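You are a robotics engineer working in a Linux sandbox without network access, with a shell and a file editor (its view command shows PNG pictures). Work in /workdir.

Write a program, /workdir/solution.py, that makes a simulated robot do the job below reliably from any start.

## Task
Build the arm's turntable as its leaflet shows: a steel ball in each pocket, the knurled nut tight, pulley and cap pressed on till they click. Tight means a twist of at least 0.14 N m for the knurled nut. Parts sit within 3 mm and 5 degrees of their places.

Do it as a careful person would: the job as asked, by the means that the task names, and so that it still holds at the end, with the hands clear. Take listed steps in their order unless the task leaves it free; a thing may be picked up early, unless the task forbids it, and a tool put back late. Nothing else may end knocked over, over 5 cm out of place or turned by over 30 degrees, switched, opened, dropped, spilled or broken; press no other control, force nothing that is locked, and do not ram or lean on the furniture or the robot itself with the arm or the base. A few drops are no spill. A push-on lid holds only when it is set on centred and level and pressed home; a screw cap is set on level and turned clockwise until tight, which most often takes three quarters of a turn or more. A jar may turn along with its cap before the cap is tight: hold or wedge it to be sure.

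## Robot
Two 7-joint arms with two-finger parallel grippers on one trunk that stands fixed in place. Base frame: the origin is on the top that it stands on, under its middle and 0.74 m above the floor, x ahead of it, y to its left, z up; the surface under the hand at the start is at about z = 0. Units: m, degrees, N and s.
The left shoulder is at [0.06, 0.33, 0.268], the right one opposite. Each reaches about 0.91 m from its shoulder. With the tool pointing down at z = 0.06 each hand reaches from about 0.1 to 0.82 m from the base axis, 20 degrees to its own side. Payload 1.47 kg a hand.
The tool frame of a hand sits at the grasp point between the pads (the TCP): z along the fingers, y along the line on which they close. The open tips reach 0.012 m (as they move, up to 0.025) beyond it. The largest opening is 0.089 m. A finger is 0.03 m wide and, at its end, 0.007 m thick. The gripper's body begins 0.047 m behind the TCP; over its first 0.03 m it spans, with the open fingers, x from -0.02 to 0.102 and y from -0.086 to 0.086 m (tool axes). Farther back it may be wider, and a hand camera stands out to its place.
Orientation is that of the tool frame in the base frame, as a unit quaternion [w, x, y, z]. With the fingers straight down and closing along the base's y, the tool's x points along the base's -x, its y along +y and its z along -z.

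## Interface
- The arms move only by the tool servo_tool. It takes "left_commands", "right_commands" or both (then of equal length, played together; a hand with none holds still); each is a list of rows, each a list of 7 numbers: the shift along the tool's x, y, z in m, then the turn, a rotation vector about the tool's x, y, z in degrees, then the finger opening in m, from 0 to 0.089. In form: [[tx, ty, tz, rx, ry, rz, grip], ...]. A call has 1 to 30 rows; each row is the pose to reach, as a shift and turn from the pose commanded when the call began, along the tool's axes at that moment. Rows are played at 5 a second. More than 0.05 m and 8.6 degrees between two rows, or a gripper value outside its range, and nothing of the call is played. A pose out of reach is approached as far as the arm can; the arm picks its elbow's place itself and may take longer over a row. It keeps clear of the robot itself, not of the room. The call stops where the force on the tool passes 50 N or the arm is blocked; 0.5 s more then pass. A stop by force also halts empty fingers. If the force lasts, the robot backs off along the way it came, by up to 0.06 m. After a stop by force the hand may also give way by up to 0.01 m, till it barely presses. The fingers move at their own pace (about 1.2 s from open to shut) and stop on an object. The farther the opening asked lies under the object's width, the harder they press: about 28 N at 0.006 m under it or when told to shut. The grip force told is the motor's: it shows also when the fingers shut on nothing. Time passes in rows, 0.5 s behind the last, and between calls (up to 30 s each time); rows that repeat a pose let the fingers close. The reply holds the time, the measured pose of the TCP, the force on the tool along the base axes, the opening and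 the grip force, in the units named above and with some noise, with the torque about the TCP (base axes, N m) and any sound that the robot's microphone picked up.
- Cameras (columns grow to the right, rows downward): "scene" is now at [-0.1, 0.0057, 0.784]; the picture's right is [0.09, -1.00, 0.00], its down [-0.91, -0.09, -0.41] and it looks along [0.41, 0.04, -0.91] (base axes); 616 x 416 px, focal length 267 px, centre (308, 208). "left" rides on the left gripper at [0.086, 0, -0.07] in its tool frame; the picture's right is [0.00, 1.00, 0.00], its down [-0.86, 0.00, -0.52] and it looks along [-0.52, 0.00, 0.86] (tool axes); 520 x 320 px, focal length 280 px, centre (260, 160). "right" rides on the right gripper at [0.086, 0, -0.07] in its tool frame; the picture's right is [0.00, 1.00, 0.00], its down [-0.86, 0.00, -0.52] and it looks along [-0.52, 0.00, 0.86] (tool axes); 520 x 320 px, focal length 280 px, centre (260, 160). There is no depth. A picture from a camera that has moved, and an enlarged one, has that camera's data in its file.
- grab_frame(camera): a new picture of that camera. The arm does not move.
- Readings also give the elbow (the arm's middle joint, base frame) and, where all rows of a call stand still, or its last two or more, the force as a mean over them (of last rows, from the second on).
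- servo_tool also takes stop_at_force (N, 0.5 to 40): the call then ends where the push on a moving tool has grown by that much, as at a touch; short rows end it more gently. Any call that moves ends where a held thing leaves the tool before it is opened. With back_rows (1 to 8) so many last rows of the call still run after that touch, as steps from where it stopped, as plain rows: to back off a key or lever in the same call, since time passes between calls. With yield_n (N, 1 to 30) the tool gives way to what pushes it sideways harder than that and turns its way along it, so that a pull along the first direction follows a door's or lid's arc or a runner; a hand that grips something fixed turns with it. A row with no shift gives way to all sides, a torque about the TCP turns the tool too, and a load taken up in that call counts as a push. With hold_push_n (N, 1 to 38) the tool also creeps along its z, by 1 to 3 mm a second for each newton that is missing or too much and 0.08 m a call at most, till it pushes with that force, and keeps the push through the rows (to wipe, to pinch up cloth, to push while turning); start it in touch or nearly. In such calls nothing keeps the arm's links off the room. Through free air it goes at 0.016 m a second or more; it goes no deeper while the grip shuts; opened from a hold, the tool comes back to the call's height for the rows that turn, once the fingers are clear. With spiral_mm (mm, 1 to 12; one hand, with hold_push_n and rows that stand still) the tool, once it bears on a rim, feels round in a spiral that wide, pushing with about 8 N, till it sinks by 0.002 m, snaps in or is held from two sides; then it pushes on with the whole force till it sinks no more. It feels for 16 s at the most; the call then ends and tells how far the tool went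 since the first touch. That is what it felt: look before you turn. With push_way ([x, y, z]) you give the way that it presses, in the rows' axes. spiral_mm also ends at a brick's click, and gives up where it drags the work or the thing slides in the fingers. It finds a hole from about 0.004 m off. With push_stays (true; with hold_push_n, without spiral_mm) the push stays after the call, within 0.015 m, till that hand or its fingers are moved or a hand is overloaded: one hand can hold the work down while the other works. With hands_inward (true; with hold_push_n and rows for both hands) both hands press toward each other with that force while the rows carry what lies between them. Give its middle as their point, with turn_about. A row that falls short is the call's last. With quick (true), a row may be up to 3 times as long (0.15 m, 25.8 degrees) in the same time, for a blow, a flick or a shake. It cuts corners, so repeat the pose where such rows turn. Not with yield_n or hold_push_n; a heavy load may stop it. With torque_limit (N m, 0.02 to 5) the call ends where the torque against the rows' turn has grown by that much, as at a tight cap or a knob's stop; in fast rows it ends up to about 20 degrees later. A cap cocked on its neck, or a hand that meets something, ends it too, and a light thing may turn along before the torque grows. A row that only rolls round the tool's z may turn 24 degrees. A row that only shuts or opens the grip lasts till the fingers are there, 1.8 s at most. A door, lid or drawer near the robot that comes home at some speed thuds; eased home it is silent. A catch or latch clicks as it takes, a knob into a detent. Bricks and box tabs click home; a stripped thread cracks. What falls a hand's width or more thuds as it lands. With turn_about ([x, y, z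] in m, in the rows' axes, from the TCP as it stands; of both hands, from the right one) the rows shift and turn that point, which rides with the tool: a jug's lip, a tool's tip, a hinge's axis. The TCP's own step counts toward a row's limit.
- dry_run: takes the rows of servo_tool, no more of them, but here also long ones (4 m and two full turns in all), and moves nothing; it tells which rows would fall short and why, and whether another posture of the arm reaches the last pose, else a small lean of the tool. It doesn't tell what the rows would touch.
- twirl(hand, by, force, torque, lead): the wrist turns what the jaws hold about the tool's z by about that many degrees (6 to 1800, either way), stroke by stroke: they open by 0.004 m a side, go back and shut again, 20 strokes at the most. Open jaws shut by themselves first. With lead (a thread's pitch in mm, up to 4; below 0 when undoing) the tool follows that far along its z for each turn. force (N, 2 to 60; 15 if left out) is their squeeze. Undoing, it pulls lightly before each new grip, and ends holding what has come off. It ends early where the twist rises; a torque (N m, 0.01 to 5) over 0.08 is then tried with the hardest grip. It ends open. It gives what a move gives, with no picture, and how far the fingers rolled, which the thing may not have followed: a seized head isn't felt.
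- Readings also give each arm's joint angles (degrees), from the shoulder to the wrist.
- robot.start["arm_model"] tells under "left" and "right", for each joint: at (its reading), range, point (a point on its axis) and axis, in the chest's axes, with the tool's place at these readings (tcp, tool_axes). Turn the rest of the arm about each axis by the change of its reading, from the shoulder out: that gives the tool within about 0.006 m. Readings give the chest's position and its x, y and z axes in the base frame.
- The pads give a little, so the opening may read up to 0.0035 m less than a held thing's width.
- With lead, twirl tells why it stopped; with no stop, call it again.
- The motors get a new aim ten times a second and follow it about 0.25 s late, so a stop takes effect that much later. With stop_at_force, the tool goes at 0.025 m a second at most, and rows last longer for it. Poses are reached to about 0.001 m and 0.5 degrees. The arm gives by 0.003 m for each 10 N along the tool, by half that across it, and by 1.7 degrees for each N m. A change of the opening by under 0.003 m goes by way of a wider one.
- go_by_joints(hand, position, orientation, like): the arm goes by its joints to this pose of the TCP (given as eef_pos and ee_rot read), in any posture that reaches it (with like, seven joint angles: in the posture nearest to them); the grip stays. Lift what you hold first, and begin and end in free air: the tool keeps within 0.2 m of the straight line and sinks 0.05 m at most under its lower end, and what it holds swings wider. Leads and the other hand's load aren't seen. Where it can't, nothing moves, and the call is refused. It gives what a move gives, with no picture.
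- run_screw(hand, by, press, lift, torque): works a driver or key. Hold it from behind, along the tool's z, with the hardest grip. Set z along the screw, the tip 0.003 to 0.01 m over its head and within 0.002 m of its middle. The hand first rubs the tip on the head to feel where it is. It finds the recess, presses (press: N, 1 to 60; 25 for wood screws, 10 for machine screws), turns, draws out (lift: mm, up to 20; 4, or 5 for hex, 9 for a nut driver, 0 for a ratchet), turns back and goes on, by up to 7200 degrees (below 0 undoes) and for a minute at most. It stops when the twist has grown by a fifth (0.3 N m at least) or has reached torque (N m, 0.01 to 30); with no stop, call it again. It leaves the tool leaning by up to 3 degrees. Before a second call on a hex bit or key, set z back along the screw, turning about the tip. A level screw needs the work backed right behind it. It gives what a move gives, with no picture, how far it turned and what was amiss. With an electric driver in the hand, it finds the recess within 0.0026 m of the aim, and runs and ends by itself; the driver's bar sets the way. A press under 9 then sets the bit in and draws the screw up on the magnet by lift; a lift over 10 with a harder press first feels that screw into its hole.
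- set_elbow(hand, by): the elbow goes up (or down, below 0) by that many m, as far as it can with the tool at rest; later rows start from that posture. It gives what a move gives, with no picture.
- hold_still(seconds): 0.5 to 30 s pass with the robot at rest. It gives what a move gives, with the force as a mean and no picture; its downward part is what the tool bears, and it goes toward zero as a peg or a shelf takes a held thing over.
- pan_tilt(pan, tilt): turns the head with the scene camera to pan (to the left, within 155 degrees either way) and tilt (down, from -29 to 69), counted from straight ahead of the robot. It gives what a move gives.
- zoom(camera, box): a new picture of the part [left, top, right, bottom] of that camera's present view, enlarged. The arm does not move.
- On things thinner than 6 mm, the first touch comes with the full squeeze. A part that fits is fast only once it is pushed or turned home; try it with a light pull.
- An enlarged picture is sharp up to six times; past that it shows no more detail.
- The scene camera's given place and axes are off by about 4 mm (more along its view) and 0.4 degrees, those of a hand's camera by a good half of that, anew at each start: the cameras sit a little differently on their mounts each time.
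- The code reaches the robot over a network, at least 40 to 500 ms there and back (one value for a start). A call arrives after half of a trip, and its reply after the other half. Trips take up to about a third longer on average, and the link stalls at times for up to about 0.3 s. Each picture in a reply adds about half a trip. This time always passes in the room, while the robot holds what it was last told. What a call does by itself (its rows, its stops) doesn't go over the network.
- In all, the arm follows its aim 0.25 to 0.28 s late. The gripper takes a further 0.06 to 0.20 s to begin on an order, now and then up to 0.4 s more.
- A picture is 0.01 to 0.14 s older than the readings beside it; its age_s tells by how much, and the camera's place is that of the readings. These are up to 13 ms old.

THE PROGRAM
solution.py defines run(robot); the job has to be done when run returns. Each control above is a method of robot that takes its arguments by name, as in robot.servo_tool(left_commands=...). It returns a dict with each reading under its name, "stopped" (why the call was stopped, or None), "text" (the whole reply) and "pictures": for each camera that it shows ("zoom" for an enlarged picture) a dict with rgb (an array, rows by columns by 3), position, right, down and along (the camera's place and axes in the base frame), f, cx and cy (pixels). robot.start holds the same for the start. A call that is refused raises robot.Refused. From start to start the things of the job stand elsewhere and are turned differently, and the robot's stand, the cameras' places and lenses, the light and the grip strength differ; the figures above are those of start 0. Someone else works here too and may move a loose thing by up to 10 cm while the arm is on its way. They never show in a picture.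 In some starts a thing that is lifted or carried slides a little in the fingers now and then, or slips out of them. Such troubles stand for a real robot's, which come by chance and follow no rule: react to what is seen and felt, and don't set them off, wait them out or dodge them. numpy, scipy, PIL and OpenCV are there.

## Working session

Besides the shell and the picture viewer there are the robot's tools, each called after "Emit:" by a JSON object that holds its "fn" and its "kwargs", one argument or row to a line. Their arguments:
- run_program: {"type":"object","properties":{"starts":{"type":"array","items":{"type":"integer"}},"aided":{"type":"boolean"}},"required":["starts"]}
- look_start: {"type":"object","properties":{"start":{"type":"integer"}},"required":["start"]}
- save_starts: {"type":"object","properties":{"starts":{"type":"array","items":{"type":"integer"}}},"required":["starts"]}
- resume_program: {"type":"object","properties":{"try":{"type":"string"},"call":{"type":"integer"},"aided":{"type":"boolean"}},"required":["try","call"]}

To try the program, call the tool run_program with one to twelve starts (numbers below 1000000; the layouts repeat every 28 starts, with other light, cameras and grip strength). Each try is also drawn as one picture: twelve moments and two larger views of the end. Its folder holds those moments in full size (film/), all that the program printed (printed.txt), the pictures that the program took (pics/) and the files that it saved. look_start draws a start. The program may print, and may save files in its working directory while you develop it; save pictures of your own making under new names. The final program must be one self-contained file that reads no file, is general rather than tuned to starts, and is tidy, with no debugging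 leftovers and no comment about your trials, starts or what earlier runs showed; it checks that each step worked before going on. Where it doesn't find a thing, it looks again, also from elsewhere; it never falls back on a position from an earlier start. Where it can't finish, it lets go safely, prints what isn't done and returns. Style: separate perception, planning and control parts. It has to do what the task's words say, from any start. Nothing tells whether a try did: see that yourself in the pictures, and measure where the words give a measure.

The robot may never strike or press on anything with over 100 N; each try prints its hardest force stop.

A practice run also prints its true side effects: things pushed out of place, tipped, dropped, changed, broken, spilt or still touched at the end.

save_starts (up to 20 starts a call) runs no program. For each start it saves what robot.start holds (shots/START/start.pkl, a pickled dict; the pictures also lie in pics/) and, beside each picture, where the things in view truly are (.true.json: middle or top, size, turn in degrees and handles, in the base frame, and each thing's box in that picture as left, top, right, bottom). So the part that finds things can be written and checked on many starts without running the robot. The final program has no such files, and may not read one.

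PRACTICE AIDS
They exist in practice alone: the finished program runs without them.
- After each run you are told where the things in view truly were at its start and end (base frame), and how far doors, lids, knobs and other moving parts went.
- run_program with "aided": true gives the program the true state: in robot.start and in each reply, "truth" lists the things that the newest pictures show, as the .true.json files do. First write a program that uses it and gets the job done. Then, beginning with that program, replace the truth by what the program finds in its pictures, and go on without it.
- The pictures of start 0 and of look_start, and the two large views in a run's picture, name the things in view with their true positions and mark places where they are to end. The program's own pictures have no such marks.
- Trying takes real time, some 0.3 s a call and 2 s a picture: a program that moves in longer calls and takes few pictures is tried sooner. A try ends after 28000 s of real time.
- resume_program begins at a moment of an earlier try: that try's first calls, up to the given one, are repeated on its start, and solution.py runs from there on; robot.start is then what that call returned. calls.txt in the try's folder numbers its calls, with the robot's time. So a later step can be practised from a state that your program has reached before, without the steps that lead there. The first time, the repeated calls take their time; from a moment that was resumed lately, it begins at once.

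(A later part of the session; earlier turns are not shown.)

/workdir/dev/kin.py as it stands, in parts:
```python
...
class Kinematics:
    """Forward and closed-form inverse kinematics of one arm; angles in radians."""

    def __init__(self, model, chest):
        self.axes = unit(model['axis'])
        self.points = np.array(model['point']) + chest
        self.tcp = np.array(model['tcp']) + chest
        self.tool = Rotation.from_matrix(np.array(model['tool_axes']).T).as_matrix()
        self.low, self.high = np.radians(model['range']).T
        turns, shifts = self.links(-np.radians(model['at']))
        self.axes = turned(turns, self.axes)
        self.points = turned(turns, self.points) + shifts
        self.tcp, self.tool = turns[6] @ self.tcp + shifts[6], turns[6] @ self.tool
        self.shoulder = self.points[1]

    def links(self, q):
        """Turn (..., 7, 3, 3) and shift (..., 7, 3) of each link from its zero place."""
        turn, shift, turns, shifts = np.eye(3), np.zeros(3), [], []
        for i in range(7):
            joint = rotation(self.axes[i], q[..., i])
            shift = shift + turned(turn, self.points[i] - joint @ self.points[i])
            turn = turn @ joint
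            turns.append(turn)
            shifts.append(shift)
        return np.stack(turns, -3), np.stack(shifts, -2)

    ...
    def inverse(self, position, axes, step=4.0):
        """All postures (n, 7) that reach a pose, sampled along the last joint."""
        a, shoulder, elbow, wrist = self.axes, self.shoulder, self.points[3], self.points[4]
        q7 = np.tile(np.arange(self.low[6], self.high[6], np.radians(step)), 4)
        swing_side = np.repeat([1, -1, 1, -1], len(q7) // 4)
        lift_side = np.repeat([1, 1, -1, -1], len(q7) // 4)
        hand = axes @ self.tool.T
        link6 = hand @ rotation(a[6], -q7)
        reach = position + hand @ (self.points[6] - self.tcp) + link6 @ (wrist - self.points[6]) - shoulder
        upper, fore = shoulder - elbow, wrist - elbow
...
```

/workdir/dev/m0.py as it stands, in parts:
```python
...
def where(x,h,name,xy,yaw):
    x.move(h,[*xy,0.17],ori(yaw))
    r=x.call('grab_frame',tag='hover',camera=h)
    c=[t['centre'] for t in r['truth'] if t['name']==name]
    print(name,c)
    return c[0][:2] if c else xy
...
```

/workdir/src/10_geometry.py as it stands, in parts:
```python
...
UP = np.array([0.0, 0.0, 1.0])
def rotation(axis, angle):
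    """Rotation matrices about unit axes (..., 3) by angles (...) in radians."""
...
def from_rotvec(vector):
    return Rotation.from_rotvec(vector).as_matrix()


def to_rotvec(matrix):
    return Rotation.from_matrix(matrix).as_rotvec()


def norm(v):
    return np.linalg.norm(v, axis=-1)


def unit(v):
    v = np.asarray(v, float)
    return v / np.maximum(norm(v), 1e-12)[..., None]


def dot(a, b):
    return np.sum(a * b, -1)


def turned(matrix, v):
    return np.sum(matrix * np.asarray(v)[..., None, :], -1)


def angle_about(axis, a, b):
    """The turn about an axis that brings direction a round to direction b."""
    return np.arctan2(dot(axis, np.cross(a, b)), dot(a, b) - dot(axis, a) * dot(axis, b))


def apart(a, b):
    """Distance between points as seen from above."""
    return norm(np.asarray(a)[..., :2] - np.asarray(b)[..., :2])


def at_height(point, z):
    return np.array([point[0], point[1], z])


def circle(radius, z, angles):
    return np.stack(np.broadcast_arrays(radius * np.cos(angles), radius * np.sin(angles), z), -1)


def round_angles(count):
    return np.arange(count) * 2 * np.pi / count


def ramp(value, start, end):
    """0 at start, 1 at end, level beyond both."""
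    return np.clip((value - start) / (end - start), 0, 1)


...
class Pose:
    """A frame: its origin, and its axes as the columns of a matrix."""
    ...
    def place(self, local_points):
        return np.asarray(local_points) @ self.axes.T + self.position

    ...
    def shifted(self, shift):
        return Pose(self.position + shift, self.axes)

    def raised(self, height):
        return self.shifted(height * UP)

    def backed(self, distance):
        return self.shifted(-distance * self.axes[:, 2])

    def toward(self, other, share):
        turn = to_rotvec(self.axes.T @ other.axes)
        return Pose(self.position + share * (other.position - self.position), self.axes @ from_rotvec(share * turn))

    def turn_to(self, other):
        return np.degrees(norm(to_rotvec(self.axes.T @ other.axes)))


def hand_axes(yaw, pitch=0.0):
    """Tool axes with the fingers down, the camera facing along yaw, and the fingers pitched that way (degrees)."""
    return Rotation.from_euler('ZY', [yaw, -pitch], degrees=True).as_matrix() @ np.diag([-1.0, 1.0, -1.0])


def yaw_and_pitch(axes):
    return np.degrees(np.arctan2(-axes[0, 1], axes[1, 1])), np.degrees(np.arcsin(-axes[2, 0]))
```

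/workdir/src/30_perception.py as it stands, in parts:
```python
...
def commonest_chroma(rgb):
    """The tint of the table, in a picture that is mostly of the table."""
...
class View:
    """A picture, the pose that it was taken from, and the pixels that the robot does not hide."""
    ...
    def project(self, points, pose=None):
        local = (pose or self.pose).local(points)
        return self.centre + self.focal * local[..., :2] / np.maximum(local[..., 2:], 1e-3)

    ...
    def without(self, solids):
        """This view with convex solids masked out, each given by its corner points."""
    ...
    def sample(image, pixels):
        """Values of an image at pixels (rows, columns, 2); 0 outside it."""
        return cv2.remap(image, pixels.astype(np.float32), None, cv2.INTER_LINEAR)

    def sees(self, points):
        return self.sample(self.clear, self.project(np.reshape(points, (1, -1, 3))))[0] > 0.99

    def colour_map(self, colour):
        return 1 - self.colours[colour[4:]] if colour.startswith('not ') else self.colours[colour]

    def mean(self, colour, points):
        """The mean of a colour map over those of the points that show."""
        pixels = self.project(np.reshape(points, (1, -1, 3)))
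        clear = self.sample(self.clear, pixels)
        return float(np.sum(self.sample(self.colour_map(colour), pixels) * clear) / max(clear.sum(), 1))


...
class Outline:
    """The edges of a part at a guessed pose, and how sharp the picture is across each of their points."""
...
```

View /workdir/m.png

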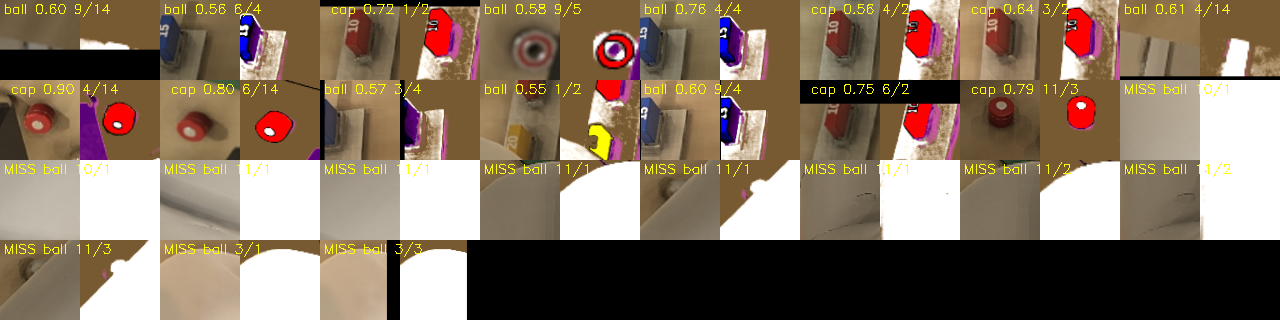

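```bash
cd /workdir/src && cat >> 30_perception.py <<'E'


def pocket_angles(view, foot, earlier=None):
    """The directions of the cage's pockets; with earlier ones given, in their order."""
    angles = round_angles(180)
    pixels = view.project(foot + circle(np.linspace(0.045, 0.059, 8)[:, None], 0.0215, angles))
    clear, gap = view.sample(view.clear, pixels), view.sample(view.colour_map('not orange'), pixels)
    wave = np.sum(clear * (gap - np.average(gap, weights=clear + 1e-9)) * np.exp(1j * POCKETS * angles))
    first = 0.0 if earlier is None else earlier[0]
    return first + np.angle(wave * np.exp(-1j * POCKETS * first)) / POCKETS + round_angles(POCKETS)


def holds_ball(view, pocket):
    """Whether a pocket shows a ball, which is lighter than the cage round it; None where it is hidden."""
    middle = pocket + BALL.radius * UP
    facing = Outline.facing(middle, view.pose.position, BALL.radius)
    face = facing.place(circle(np.array([[0.002], [0.0045], [0.007]]), BALL.radius, round_angles(16)))
    if view.sees(face).mean() < 0.8:
        return None
    cage = view.mean('light', pocket + circle(0.0135, CAGE.body[0, 1], round_angles(24)))
    return view.mean('light', face) > cage + 0.15 and view.mean('not orange', face) > 0.5


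def backdrop_front(view, rows):
    """For each y, the x at which the leaflets or the wall begin; a near limit where that is hidden."""
    xs = np.arange(0.44, 0.90, 0.005)
    pixels = view.project(np.stack(np.meshgrid(xs, rows, [0.0]), -1)[:, :, 0])
    clear = view.sample(view.clear, pixels)
    blocked = np.maximum(view.sample(view.colours['pale'], pixels) * clear, (1 - clear) * (xs > 0.56))
    runs = ndimage.uniform_filter1d(blocked, 20, axis=1, origin=-10, mode='nearest')
    begins = (ndimage.minimum_filter1d(blocked, 3, axis=1, origin=-1) > 0.5) & (runs > 0.6)
    begins[:, -1] = True
    return ndimage.median_filter(xs[begins.argmax(1)], 5)
E
cat > 40_planning.py <<'E'


# ---------------------------------------------------------------- planning

CAMERA_MOUNT = Pose(np.array([0.0857, 0.0, -0.0695]),
                    Rotation.from_euler('YZ', [-31.13, 90], degrees=True).as_matrix())
WIDEST = 0.089
FINGER_CORNER = 0.014
HOVER = 0.11
YAWS = np.arange(0, 360, 15)
BACKDROP_ROWS = np.arange(-1.2, 1.2, 0.02)
BACKDROP_LEAN = np.radians(30)
ROBOT_CYLINDERS = np.array([   # x, y, radius, top: the mast and the arms' columns
    (0.0, 0.0, 0.05, 0.06), (0.05, 0.0, 0.032, 0.11), (-0.01, 0.0, 0.035, 0.25), (-0.045, 0.0, 0.04, 0.5),
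    (-0.085, 0.0, 0.045, 0.85), (0.06, 0.33, 0.07, 0.03), (0.06, -0.33, 0.07, 0.03),
    (0.06, 0.33, 0.06, 0.34), (0.06, -0.33, 0.06, 0.34)])
MAST_CYLINDERS = ROBOT_CYLINDERS[:5]


class Kinematics:
    """Forward and closed-form inverse kinematics of one arm; angles in radians."""

    def __init__(self, model, chest):
        self.axes = unit(model['axis'])
        self.points = np.array(model['point']) + chest
        self.low, self.high = np.radians(model['range']).T
        turns, shifts = self.links(-np.radians(model['at']))
        self.axes = turned(turns, self.axes)
        self.points = turned(turns, self.points) + shifts
        told = Pose(np.array(model['tcp']) + chest, from_rotvec(to_rotvec(np.array(model['tool_axes']).T)))
        self.tool = Pose(shifts[6], turns[6]) @ told
        self.shoulder = self.points[1]

    def links(self, q):
        """Turn (..., 7, 3, 3) and shift (..., 7, 3) of each link from its zero place."""
        turn, shift, turns, shifts = np.eye(3), np.zeros(3), [], []
        for i in range(7):
            joint = rotation(self.axes[i], q[..., i])
            shift = shift + turned(turn, self.points[i] - joint @ self.points[i])
            turn = turn @ joint
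            turns.append(turn)
            shifts.append(shift)
        return np.stack(turns, -3), np.stack(shifts, -2)

    def forward(self, q):
        turns, shifts = self.links(q)
        return Pose(shifts[6], turns[6]) @ self.tool

    def joints(self, q):
        """The places (..., 4, 3) of the shoulder, the elbow and the two wrist joints."""
        turns, shifts = self.links(q)
        return (turned(turns, self.points) + shifts)[..., [1, 3, 4, 6], :]

    def inverse(self, pose):
        """All postures (n, 7) that reach a pose, sampled along the last joint."""
        a, shoulder, elbow, wrist = self.axes, self.shoulder, self.points[3], self.points[4]
        q7 = np.tile(np.arange(self.low[6], self.high[6], np.radians(3)), 4)
        swing_side = np.repeat([1, -1, 1, -1], len(q7) // 4)
        lift_side = np.repeat([1, 1, -1, -1], len(q7) // 4)
        hand = pose @ self.tool.inverse()
        link6 = hand.axes @ rotation(a[6], -q7)
        reach = hand.place(self.points[6]) + link6 @ (wrist - self.points[6]) - shoulder
        upper, fore = shoulder - elbow, wrist - elbow
        bend = (upper @ upper + fore @ fore - dot(reach, reach)) / (2 * norm(upper) * norm(fore))
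        q4 = angle_about(a[3], fore, upper) % (2 * np.pi) - np.arccos(np.clip(bend, -1, 1))
        joint4 = rotation(a[3], q4)
        line, straight = unit(reach), unit(joint4 @ fore - upper)
        pivot = unit(np.cross(straight, line))
        aim = rotation(pivot, angle_about(pivot, straight, line))
        axis5, axis6 = turned(aim, joint4 @ a[4]), link6 @ a[5]
        fixed = dot(line, axis5) * dot(line, axis6)
        cosine, sine = dot(axis5, axis6) - fixed, dot(np.cross(line, axis5), axis6)
        lean = -fixed / np.maximum(np.hypot(cosine, sine), 1e-9)
        link3 = rotation(line, np.arctan2(sine, cosine) + swing_side * np.arccos(np.clip(lean, -1, 1))) @ aim
        axis2 = unit(np.cross(a[0], link3 @ a[2])) * lift_side[:, None]
        q1 = angle_about(a[0], a[1], axis2)
        q2 = angle_about(axis2, rotation(a[0], q1) @ a[2], link3 @ a[2])
        q3 = angle_about(link3 @ a[2], axis2, link3 @ a[1])
        link4 = link3 @ joint4
        q5 = angle_about(link4 @ a[4], link4 @ a[5], axis6)
        q6 = angle_about(axis6, link4 @ a[4], link6 @ a[4])
        q = np.stack([q1, q2, q3, q4, q5, q6, q7], -1)
        return q[(abs(bend) < 1) & (abs(lean) < 1) & np.all((q > self.low) & (q < self.high), -1)]

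    def posture(self, pose, near):
        """The easiest posture for a pose, with the elbow up and the wrist not flipped, and its cost; inf if none."""
        q = self.inverse(pose)
        q = q[(abs(q[:, 2]) < 1.9) & (abs(q[:, 4]) < 1.9) & (q[:, 5] > 0.05)]
        if not len(q):
            return None, np.inf
        cost = 0.4 * (q[:, 2] ** 2 + q[:, 4] ** 2) + 0.25 * abs(q - near).max(1)
        cost += np.sum(ramp(np.minimum(q - self.low, self.high - q), 0.3, 0.0) ** 2, 1) * 3
        cost += 3 * ramp(q[:, 3], 0.7, 0.2) + 6 * ramp(cylinder_gap(self.joints(q)[:, 1], MAST_CYLINDERS), 0.11, 0.05)
        return q[cost.argmin()], float(cost.min())

    def bearing(self, point):
        """The direction from the shoulder to a point, in degrees."""
        return np.degrees(np.arctan2(*(point - self.shoulder)[1::-1]))


def fingertip(opening):
    """How far the fingertips, which swing on their links, reach beyond the TCP."""
    return np.sqrt(0.055 ** 2 - (opening / 2 - 0.009035) ** 2) - 0.02974


def hand_boxes(opening):
    """The gripper as (corner, opposite corner, spacing of test points, comfortable gap), in the tool frame."""
    y, z = opening / 2, fingertip(opening)
    finger = [((-0.015, y, z - 0.012), (0.015, y + 0.007, z), 0.004, 0.004),
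              ((-0.016, y, z - 0.04), (0.016, y + 0.007, z - 0.012), 0.009, 0.006),
              ((-0.009, y + 0.007, z - 0.04), (0.009, y + 0.014, z - 0.006), 0.008, 0.004),
              ((-0.012, y + 0.002, z - 0.045), (0.012, y + 0.028, z - 0.032), 0.012, 0.008),
              ((-0.012, y + 0.002, z - 0.065), (0.012, y + 0.05, z - 0.045), 0.012, 0.012)]
    return [(np.multiply(low, (1, side, 1)), np.multiply(high, (1, side, 1)), spacing, gap)
            for side in (1, -1) for low, high, spacing, gap in finger] + [
        (np.array([-0.02, -0.086, -0.077]), np.array([0.102, 0.086, -0.047]), 0.016, 0.015),
        (np.array([-0.04, -0.04, -0.25]), np.array([0.04, 0.04, -0.1]), 0.04, 0.03)]


def hand_points(opening):
    """Test points on the gripper, each with the gap that is comfortable for it."""
    rows = []
    for low, high, spacing, gap in hand_boxes(opening):
        ticks = (np.linspace(a, b, int(np.ceil(abs(b - a) / spacing)) + 1) for a, b in zip(low, high))
        rows += [(*point, gap) for point in product(*ticks)]
    return np.array(rows)


def part_solids(part, pose, margin=0.001):
    """The corner points of each cylinder of a part."""
    return [pose.place(circle(radius + margin, np.array([[0], [top + margin]]), round_angles(20)).reshape(-1, 3))
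            for radius, top in part.body]


def part_cylinders(part, foot):
    return [(foot[0], foot[1], radius, foot[2] + top) for radius, top in part.body]


def cylinder_gap(points, cylinders):
    """Distance from each point to the nearest of upright cylinders (x, y, radius, top); below 0 inside one."""
    beside = np.hypot(points[..., :1] - cylinders[:, 0], points[..., 1:2] - cylinders[:, 1]) - cylinders[:, 2]
    above = points[..., 2:] - cylinders[:, 3]
    return np.where((beside > 0) & (above > 0), np.hypot(beside, above), np.maximum(beside, above)).min(-1)


@dataclass
class Obstacles:
    """Upright cylinders, the table, and the backdrop that leans back from a line on the table."""
    cylinders: np.ndarray
    front: np.ndarray

    def crowding(self, pose, points):
        """0 where the test points have room at a pose, 1 where one touches, more where it is inside something."""
        places, comfort = pose.place(points[:, :3]), points[:, 3]
        near = self.cylinders[apart(self.cylinders, pose.position) < self.cylinders[:, 2] + 0.2]
        gaps = places[:, 2] + 0.002
        if len(near):
            gaps = np.minimum(gaps, cylinder_gap(places, near))
        front = np.interp(places[:, 1], BACKDROP_ROWS, ndimage.minimum_filter1d(self.front, 3))
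        behind = (front - places[:, 0]) * np.cos(BACKDROP_LEAN) + places[:, 2] * np.sin(BACKDROP_LEAN)
        return max(0.0, np.max(1 - gaps / comfort), np.max(1 - behind / np.maximum(2 * comfort, 0.015)))


@dataclass(frozen=True, eq=False)
class Grip:
    """How a part sits in a hand: the hand's pitch with the part upright, and the part's middle in the tool frame."""
    part: Part
    pitch: float
    middle: np.ndarray

    def hand(self, foot, yaw):
        """The pose of the hand that has the part's foot at a place."""
        axes = hand_axes(yaw, self.pitch)
        return Pose(foot + self.part.height / 2 * UP - axes @ self.middle, axes)

    def held(self, hand):
        """The pose of the part in a hand."""
        axes = hand.axes @ hand_axes(0, self.pitch).T
        return Pose(hand.place(self.middle) - self.part.height / 2 * axes[:, 2], axes)

    def seen_at(self, foot, hand):
        """This grip with the part where it was seen to be."""
        return replace(self, middle=hand.local(foot + self.part.height / 2 * self.held(hand).axes[:, 2]))

    def points(self):
        """Test points on the hand and on the underside of what it holds."""
        rim = circle(self.part.radius * np.array([[0.3], [0.65], [1]]), 0, round_angles(24)).reshape(-1, 3)
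        rim = self.held(Pose(np.zeros(3))).place(rim)
        return np.vstack([hand_points(self.part.width), np.column_stack([rim, np.full(len(rim), 0.012)])])


def grips(part):
    """Ways to grip a part, with their costs: upright, off centre, or pitched with a corner of the fingers."""
    ways = [(0, 0.0, 0.0), (0, 0.008, 0.5), (0, -0.008, 0.5)]
    corner = 0.011 if part is WASHER else 0.008
    ways += [(pitch, np.sign(pitch) * corner, cost) for pitch, cost in ((12, 0.9), (-12, 0.9), (21, 1.4), (-21, 1.4), (30, 2.2))]
    for pitch, along, cost in ways:
        if part is NUT and (pitch or along):
            cost += 2.0
        lowest = abs(np.sin(np.radians(pitch))) * (FINGER_CORNER - abs(along)) + max(part.tips - 0.002, 0)
        up = hand_axes(0, pitch)[2]
        crossing = np.array([along, 0.0, fingertip(part.width)])
        yield Grip(part, pitch, crossing + (part.height / 2 - max(part.tips, lowest)) * up), cost


def approach_opening(part):
    return part.width + (0.006 if part is WASHER else 0.01)


@dataclass
class Choice:
    """A pose of a hand that is on offer, and what the planner found out about it."""
    pose: Pose
    cost: float
    yaw: float = 0.0
    grip: Grip = None
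    crowding: float = 0.0
    posture: np.ndarray = None


def choose(kinematics, joints, choices, points, obstacles, backed=0.0):
    """The cheapest choice by room and posture, or None. With backed, the posture is for a pose that far back."""
    best = None
    for choice in sorted(choices, key=lambda choice: choice.cost):
        least = best.cost if best else np.inf
        if choice.cost >= least:
            break
        crowding = obstacles.crowding(choice.pose, points)
        cost = choice.cost + 3 * crowding ** 2 + 6 * (crowding > 1)
        if cost < least:
            posture, effort = kinematics.posture(choice.pose, joints)
            if backed and cost + effort < least:
                posture, effort_behind = kinematics.posture(choice.pose.backed(backed), joints)
                effort = max(effort, effort_behind)
            if cost + effort < least:
                best = replace(choice, cost=cost + effort, crowding=crowding, posture=posture)
    return best


def degrees_apart(a, b, period=360):
    return abs((a - b + period / 2) % period - period / 2)


def grasp_choices(thing):
    for (grip, cost), yaw in product(grips(thing.part), YAWS):
        failures = sum(degrees_apart(yaw, failed, 180) < 25 for failed in thing.failed_yaws)
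        yield Choice(grip.hand(thing.foot, yaw), cost + 3 * failures, yaw, grip)


def placing_choices(grip, foot):
    """Poses that set a held part down; a ball can be turned any way."""
    for pitch, yaw in product((0, 12, 24) if grip.part is BALL else (grip.pitch,), YAWS):
        way = replace(grip, pitch=pitch)
        yield Choice(way.hand(foot, yaw), pitch / 15, yaw, way)


def viewing_choices(target, distance, wished_yaw=None, wished_pitch=0):
    """Poses from which the camera sees a target clear of the fingers."""
    sight = np.array([-np.sin(np.radians(20)), 0.0, np.cos(np.radians(20))])
    for pitch, yaw in product((-15, 0, 15), YAWS):
        axes = hand_axes(yaw, pitch)
        cost = abs(pitch - wished_pitch) / 15 + (0 if wished_yaw is None else degrees_apart(yaw, wished_yaw) / 25)
        yield Choice(Pose(target - axes @ (CAMERA_MOUNT.position + distance * sight), axes), cost, yaw)


def joint_route(kinematics, start, goal, points, obstacles, depth=2):
    """Postures to go through, so that straight moves of the joints neither sink far nor hit anything."""
    poses = [kinematics.forward(start + share * (goal - start)) for share in np.linspace(0, 1, 21)]
    crowding = [obstacles.crowding(pose, points) for pose in poses]
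    heights = [pose.position[2] for pose in poses]
    ends = min(heights[0], heights[-1])
    if depth == 0 or (max(crowding) <= max(0.05, crowding[0], crowding[-1]) and min(heights) > ends - 0.025):
        return [goal]
    middle = poses[10]
    toward_open = np.clip(0.38 - middle.position[0], -0.08, 0.08)
    via, _ = kinematics.posture(middle.shifted([toward_open, 0, max(0.08, ends - heights[10] + 0.05)]), (start + goal) / 2)
    if via is None:
        return [goal]
    return (joint_route(kinematics, start, via, points, obstacles, depth - 1)
            + joint_route(kinematics, via, goal, points, obstacles, depth - 1))


def carrying_routes(kinematics, start, goal, points, obstacles):
    """Clear routes of poses - up, across, down - lowest first, that turn the wrist the way its joint allows."""
    (yaw, pitch), (goal_yaw, goal_pitch) = yaw_and_pitch(start.axes), yaw_and_pitch(goal.axes)
    bearing, goal_bearing = kinematics.bearing(start.position), kinematics.bearing(goal.position)
    turn = (goal_yaw - goal_bearing) % 360 - (yaw - bearing) % 360 + goal_bearing - bearing
    if degrees_apart(yaw, goal_yaw) < 20:
        turn = (goal_yaw - yaw + 180) % 360 - 180
    count = int(max(apart(start.position, goal.position) / 0.025, abs(turn) / 8, abs(goal_pitch - pitch) / 6)) + 2
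    for lift, bulge in product((0.0, 0.04, 0.08, 0.14), (0.0, 0.08, -0.08)):
        height = max(start.position[2], goal.position[2]) + lift
        across = [Pose(at_height(start.position + share * (goal.position - start.position), height)
                       + [bulge * np.sin(np.pi * share), 0, 0], hand_axes(yaw + share * turn, pitch + share * (goal_pitch - pitch)))
                  for share in np.linspace(0, 1, count)]
        crowding = [obstacles.crowding(pose, points) for pose in across]
        if max(crowding) <= max(0.05, min(crowding[0], 0.6), min(crowding[-1], 0.6)):
            yield across[:1] + across + across[-1:] + [goal]
E
cat > 50_control.py <<'E'


# ---------------------------------------------------------------- control

class Mishap(Exception):
    """A step did not come off, and may be tried again."""


class Stuck(Exception):
    """The job cannot be finished."""


def zoom_box(camera, pose, target, radius):
    """The part of a camera's picture that shows a ball of that radius round a target."""
    size = np.array(camera['rgb'].shape[1::-1])
    local = pose.local(target)
    middle = np.array([camera['cx'], camera['cy']]) + camera['f'] * local[:2] / local[2]
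    half = size * np.clip(camera['f'] * radius / local[2] / size[1], 0.085, 0.5)
    middle = np.clip(middle, half, size - half)
    return [int(round(edge)) for edge in (*(middle - half), *(middle + half))]


class Arm:
    """One arm with its gripper and camera. Its poses are in the frame that its camera has measured."""

    def __init__(self, robot, side):
        self.robot, self.side, self.readings = robot, side, robot.start
        self.kinematics = Kinematics(robot.start['arm_model'][side], np.array(robot.start['chest position']))
        self.lens = robot.start['pictures'][side]
        self.wood = commonest_chroma(self.lens['rgb'])
        self.camera_error, self.table_height, self.calibrated = Pose(np.zeros(3)), 0.0, False
        self.reading_error = np.zeros(3)
        self.aim, self.grip_order = self.read_pose(), WIDEST
        self.holding = None

    def read(self, name):
        return np.array(self.readings[f'{self.side}_{name}'])

    def read_pose(self):
        w, x, y, z = self.read('ee_rot')
        return Pose(self.read('eef_pos'), Rotation.from_quat([x, y, z, w]).as_matrix())

    @property
    def pose(self):
        return self.read_pose().shifted(-self.reading_error)

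    @property
    def joints(self):
        return np.radians(self.read('joint angles'))

    @property
    def opening(self):
        return float(self.read('opening'))

    def points(self):
        return self.holding.points() if self.holding else hand_points(self.opening)

    def rows(self, poses, step):
        """The commanded pose of each row of a move through poses."""
        aims = [self.aim]
        for pose in poses:
            last, goal = aims[-1], pose.shifted(self.reading_error)
            count = int(max(norm(goal.position - last.position) / step, last.turn_to(goal) / 8.3)) + 1
            aims += [last.toward(goal, k / count) for k in range(1, count + 1)]
        return aims[1:]

    def commands(self, aims):
        rows = [[*self.aim.local(aim.position), *np.degrees(to_rotvec(self.aim.axes.T @ aim.axes)), self.grip_order]
                for aim in aims]
        return {f'{self.side}_commands': np.array(rows).tolist()}

    def reaches(self, poses):
        aims = self.rows(poses, 0.06)
        return 'fall short' not in self.robot.dry_run(**self.commands(aims[::-len(aims) // 30][::-1]))['text']

    def play(self, aims, **options):
        """Play rows, and keep track of the commanded pose that the next rows count from."""
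        for first in range(0, len(aims), 30):
            batch = aims[first:first + 30]
            self.readings = self.robot.servo_tool(**self.commands(batch), **options)
            reached = self.read_pose()
            arrived = norm(reached.position - batch[-1].position) < 0.006 and reached.turn_to(batch[-1]) < 3
            if self.readings['stopped'] or not arrived or 'hold_push_n' in options:
                self.aim = reached
                return False
            self.aim = batch[-1].toward(reached, 0.25)
        return True

    def move(self, *poses, step=0.035):
        """Move through free air."""
        aims = self.rows(poses, step)
        if not self.play(aims + aims[-1:]):
            raise Mishap(f"the {self.side} hand did not get there ({self.readings['stopped'] or 'out of reach'})")

    def feel_to(self, pose, force, step=0.004):
        """Move until a touch; tells whether there was one."""
        return not self.play(self.rows([pose], step), stop_at_force=force)

    def push_down(self, force, seconds=1.0, **options):
        way = self.aim.axes.T @ -UP
        self.play([self.aim] * int(5 * seconds), hold_push_n=force, push_way=way.tolist(), **options)

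    def set_fingers(self, opening):
        self.grip_order = float(np.clip(opening, 0, WIDEST))
        self.readings = self.robot.servo_tool(**self.commands([self.aim]))

    def heard(self):
        return str(self.readings.get('heard', ''))

    def go_by_joints(self, posture):
        pose = self.kinematics.forward(posture)
        x, y, z, w = Rotation.from_matrix(pose.axes).as_quat().tolist()
        try:
            self.readings = self.robot.go_by_joints(hand=self.side, position=pose.position.tolist(),
                                                    orientation=[w, x, y, z], like=np.degrees(posture).tolist())
        except self.robot.Refused as refusal:
            raise Mishap(f'the {self.side} arm finds no way ({refusal})') from refusal
        if self.readings['stopped']:
            self.aim = self.read_pose()
            raise Mishap(f"the {self.side} arm was stopped ({self.readings['stopped']})")
        self.aim = pose

    def travel(self, posture, obstacles):
        """Go to a posture, by way of a safe height."""
        if self.pose.position[2] < 0.125:
            self.move(Pose(at_height(self.pose.position, 0.135), self.pose.axes))
        for via in joint_route(self.kinematics, self.joints, posture, self.points(), obstacles):
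            self.go_by_joints(via)

    def carry(self, goal, obstacles):
        """Carry the held part to a pose: low and straight if the arm can, else by its joints."""
        for _, route in zip(range(4), carrying_routes(self.kinematics, self.pose, goal, self.points(), obstacles)):
            if self.reaches(route):
                return self.move(*route, step=0.03)
        posture, _ = self.kinematics.posture(goal.raised(0.07), self.joints)
        if posture is None:
            raise Mishap(f'the {self.side} hand cannot reach there')
        self.travel(posture, obstacles)
        return self.move(goal)

    def twirl(self, **options):
        self.readings = self.robot.twirl(hand=self.side, **options)
        self.aim, self.grip_order = self.read_pose(), min(self.opening, WIDEST)
        return self.readings['text']

    def correct(self, view):
        """Put what is known of the camera's mounting into a view."""
        view.pose = (view.told @ self.camera_error).raised(-self.table_height)
        return view

    def look(self, target=None, radius=0.0):
        """A view from the hand, enlarged on a target if one is given, with the fingers masked out."""
        if target is None:
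            picture = self.robot.grab_frame(camera=self.side)['pictures'][self.side]
        else:
            box = zoom_box(self.lens, self.pose @ CAMERA_MOUNT, target, radius)
            picture = self.robot.zoom(camera=self.side, box=box)['pictures']['zoom']
        view = self.correct(View(picture, self.wood))
        hand = (view.told @ CAMERA_MOUNT.inverse()).raised(-self.table_height)
        self.reading_error = self.read('eef_pos') - hand.position
        fingers = [hand.place(list(product(*zip(low, high)))) for low, high, *_ in hand_boxes(self.opening)[:-2]]
        return view.without(fingers)

    def solids(self):
        """The corner points of the arm's links and gripper."""
        places = [at_height(self.kinematics.shoulder, 0), *self.kinematics.joints(self.joints), self.pose.position]
        cube = 0.055 * np.array(list(product((-1, 1), repeat=3)))
        return [np.vstack([a + cube, b + cube]) for a, b in zip(places, places[1:])]
E
```

```text
(no output)
```

```bash
cd /workdir && ls && ls src dev && cat src/00_head.py src/10_geometry.py src/20_parts.py
```

```text
dev
m.png
m2.png
mont.py
pics
runs
shots
solution.py
src
start0
dev:
a1.py
a2.py
a3.py
a4.py
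a5.py
a6.py
a7.py
cal0.npy
data.py
e1.py
e2.py
e3.py
e4.py
e5.py
e6.py
fit0.py
kin.py
lib.py
m0.py
m1.py
m2.py
m3.py
m4.py
m5.py
m6.py
m7.py
m8.py
m9.py
mk.sh
show.py
t_cls.py
t_det.py
t_fp.py
t_pale.py
t_tray.py
xlib.py

src:
00_head.py
10_geometry.py
20_parts.py
30_perception.py
40_planning.py
50_control.py
"""Build the turntable of the leaflet: cage, ten balls, platter, pulley, bearing, spacer, washer, nut, cap.

Sections: geometry, the parts, perception, planning, control, the job. Lengths are in metres.
"""
from copy import copy
from dataclasses import dataclass, field, replace
from itertools import product

import cv2
import numpy as np
from scipy import ndimage
from scipy.optimize import least_squares
from scipy.spatial.transform import Rotation


# ---------------------------------------------------------------- geometry

UP = np.array([0.0, 0.0, 1.0])


def rotation(axis, angle):
    """Rotation matrices about unit axes (..., 3) by angles (...) in radians."""
    axis, angle = np.asarray(axis, float), np.asarray(angle, float)
    x, y, z = np.moveaxis(axis, -1, 0)
    o = np.zeros_like(x)
    k = np.stack([np.stack([o, -z, y], -1), np.stack([z, o, -x], -1), np.stack([-y, x, o], -1)], -2)
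    return np.eye(3) + np.sin(angle)[..., None, None] * k + (1 - np.cos(angle))[..., None, None] * (k @ k)


def from_rotvec(vector):
    return Rotation.from_rotvec(vector).as_matrix()


def to_rotvec(matrix):
    return Rotation.from_matrix(matrix).as_rotvec()


def norm(v):
    return np.linalg.norm(v, axis=-1)


def unit(v):
    v = np.asarray(v, float)
    return v / np.maximum(norm(v), 1e-12)[..., None]


def dot(a, b):
    return np.sum(a * b, -1)


def turned(matrix, v):
    return np.sum(matrix * np.asarray(v)[..., None, :], -1)


def angle_about(axis, a, b):
    """The turn about an axis that brings direction a round to direction b."""
    return np.arctan2(dot(axis, np.cross(a, b)), dot(a, b) - dot(axis, a) * dot(axis, b))


def apart(a, b):
    """Distance between points as seen from above."""
    return norm(np.asarray(a)[..., :2] - np.asarray(b)[..., :2])


def at_height(point, z):
    return np.array([point[0], point[1], z])


def circle(radius, z, angles):
    return np.stack(np.broadcast_arrays(radius * np.cos(angles), radius * np.sin(angles), z), -1)


def round_angles(count):
    return np.arange(count) * 2 * np.pi / count


def ramp(value, start, end):
    """0 at start, 1 at end, level beyond both."""
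    return np.clip((value - start) / (end - start), 0, 1)


@dataclass(frozen=True, eq=False)
class Pose:
    """A frame: its origin, and its axes as the columns of a matrix."""
    position: np.ndarray
    axes: np.ndarray = field(default_factory=lambda: np.eye(3))

    def __matmul__(self, inner):
        return Pose(self.place(inner.position), self.axes @ inner.axes)

    def inverse(self):
        return Pose(-self.position @ self.axes, self.axes.T)

    def place(self, local_points):
        return np.asarray(local_points) @ self.axes.T + self.position

    def local(self, points):
        return (np.asarray(points) - self.position) @ self.axes

    def shifted(self, shift):
        return Pose(self.position + shift, self.axes)

    def raised(self, height):
        return self.shifted(height * UP)

    def backed(self, distance):
        return self.shifted(-distance * self.axes[:, 2])

    def toward(self, other, share):
        turn = to_rotvec(self.axes.T @ other.axes)
        return Pose(self.position + share * (other.position - self.position), self.axes @ from_rotvec(share * turn))

    def turn_to(self, other):
        return np.degrees(norm(to_rotvec(self.axes.T @ other.axes)))


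def hand_axes(yaw, pitch=0.0):
    """Tool axes with the fingers down, the camera facing along yaw, and the fingers pitched that way (degrees)."""
    return Rotation.from_euler('ZY', [yaw, -pitch], degrees=True).as_matrix() @ np.diag([-1.0, 1.0, -1.0])


def yaw_and_pitch(axes):
    return np.degrees(np.arctan2(-axes[0, 1], axes[1, 1])), np.degrees(np.arcsin(-axes[2, 0]))


# ---------------------------------------------------------------- the parts

def mm(*rows):
    return np.array(rows) / 1000


@dataclass(frozen=True, eq=False)
class Part:
    """A round part; heights count from its foot. A ring is (inner radius, outer radius, height) in mm."""
    name: str
    body: np.ndarray      # rows of radius, top: the cylinders that enclose it
    edges: np.ndarray     # rows of radius, height at the far side, height at the near side: its outline
    patches: tuple        # its look from above: pairs of a colour and a ring
    contrast: tuple = ()  # a ring, another ring, and by how much the first is lighter (log ratio)
    width: float = 0.0    # between the fingers
    tips: float = 0.0     # height of the fingertips that grip it
    seat: float = 0.0     # height of its foot on the finished turntable

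    @property
    def radius(self):
        return self.body[0, 0]

    @property
    def height(self):
        return self.body[-1, 1]


BASE = Part('base', mm((70, 16), (18, 24), (8.5, 57), (5.8, 92)), mm((46.8, 16, 16), (57.2, 16, 16)),
            (('pale', (48, 56, 16)), ('dark', (59, 68, 16)), ('dark', (28, 45, 16))))
CAGE = Part('ball cage', mm((69.5, 7), (22, 17)), mm((69.5, 6.5, 0.5)),
            (('orange', (64, 68, 7)), ('orange', (26, 40, 7)), ('not orange', (72, 78, 4))),
            width=0.044, tips=0.0095, seat=0.016)
BALL = Part('steel ball', mm((9.5, 14), (8.3, 17), (5.8, 19)), mm((9.5, 9.5, 9.5)),
            (('pale', (3, 5.5, 13)), ('not pale', (10, 13, 10)), ('table', (12, 18, 9))), ((0, 4, 14), (7, 12, 11), 0.1),
            width=0.019, tips=0.005, seat=0.016)
PLATTER = Part('platter', mm((68, 8), (22, 28)), mm((68, 7.5, 0.5)),
               (('blue', (58, 66, 8)), ('blue', (26, 50, 8)), ('not blue', (71, 77, 4))),
               width=0.044, tips=0.012, seat=0.035)
PULLEY = Part('pulley', mm((29.5, 14)), mm((28.5, 14, 14), (23.7, 14, 14), (22.4, 0.5, 13)),
              (('pale', (24, 28, 14)), ('table', (0, 14, 7)), ('table', (34, 41, 7))),
              width=0.059, tips=0.005, seat=0.043)
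BEARING = Part('bearing', mm((16, 10)), mm((12.6, 9.3, 9.3), (8.8, 9.3, 9.3)),
               (('red', (9.7, 11.7, 9.3)), ('not red', (0, 7, 9.3)), ('not red', (14, 17, 9.3)), ('table', (19, 25, 5))),
               width=0.032, tips=0.0045, seat=0.057)
SPACER = Part('spacer', mm((9.5, 13)), mm((9.5, 12.5, 0.5), (7.2, 13, 13)),
              (('pale', (7, 9, 13)), ('table', (13, 19, 7))), ((7, 9, 13), (2.5, 5, 13), 0.35),
              width=0.019, tips=0.005, seat=0.067)
WASHER = Part('washer', mm((13, 4)), mm((13, 3.5, 0.5), (4.3, 0.5, 3.3)),
              (('yellow', (6, 12, 4)), ('not yellow', (15, 18, 2)), ('table', (16, 22, 2))),
              width=0.026, tips=0.0, seat=0.080)
NUT = Part('knurled nut', mm((17, 14), (5, 22)), mm((17, 13, 1), (4.2, 22, 22)),
           (('dark', (10, 16, 14)), ('table', (22, 28, 7))), ((0, 3, 22), (10, 16, 14), 0.5),
           width=0.034, tips=0.005, seat=0.0845)
CAP = Part('encoder cap', mm((10, 14)), mm((10, 13, 0.5), (4, 14, 14)),
           (('red', (5.5, 9, 14)), ('not red', (14, 18, 7)), ('table', (14, 20, 7))),
           width=0.020, tips=0.005, seat=0.0985)
TRAY_RING = Part('tray ring', mm((9, 8)), mm((9, 8, 4)),
                 (('green', (0, 9, 8)),), ((6.3, 8.3, 8), (0, 5, 8), 0.17))
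ORDER = (CAGE, BALL, PLATTER, PULLEY, BEARING, SPACER, WASHER, NUT, CAP)

POCKETS = 10
POCKET_CIRCLE = 0.052
THREAD_PITCH_MM = 1.25
```

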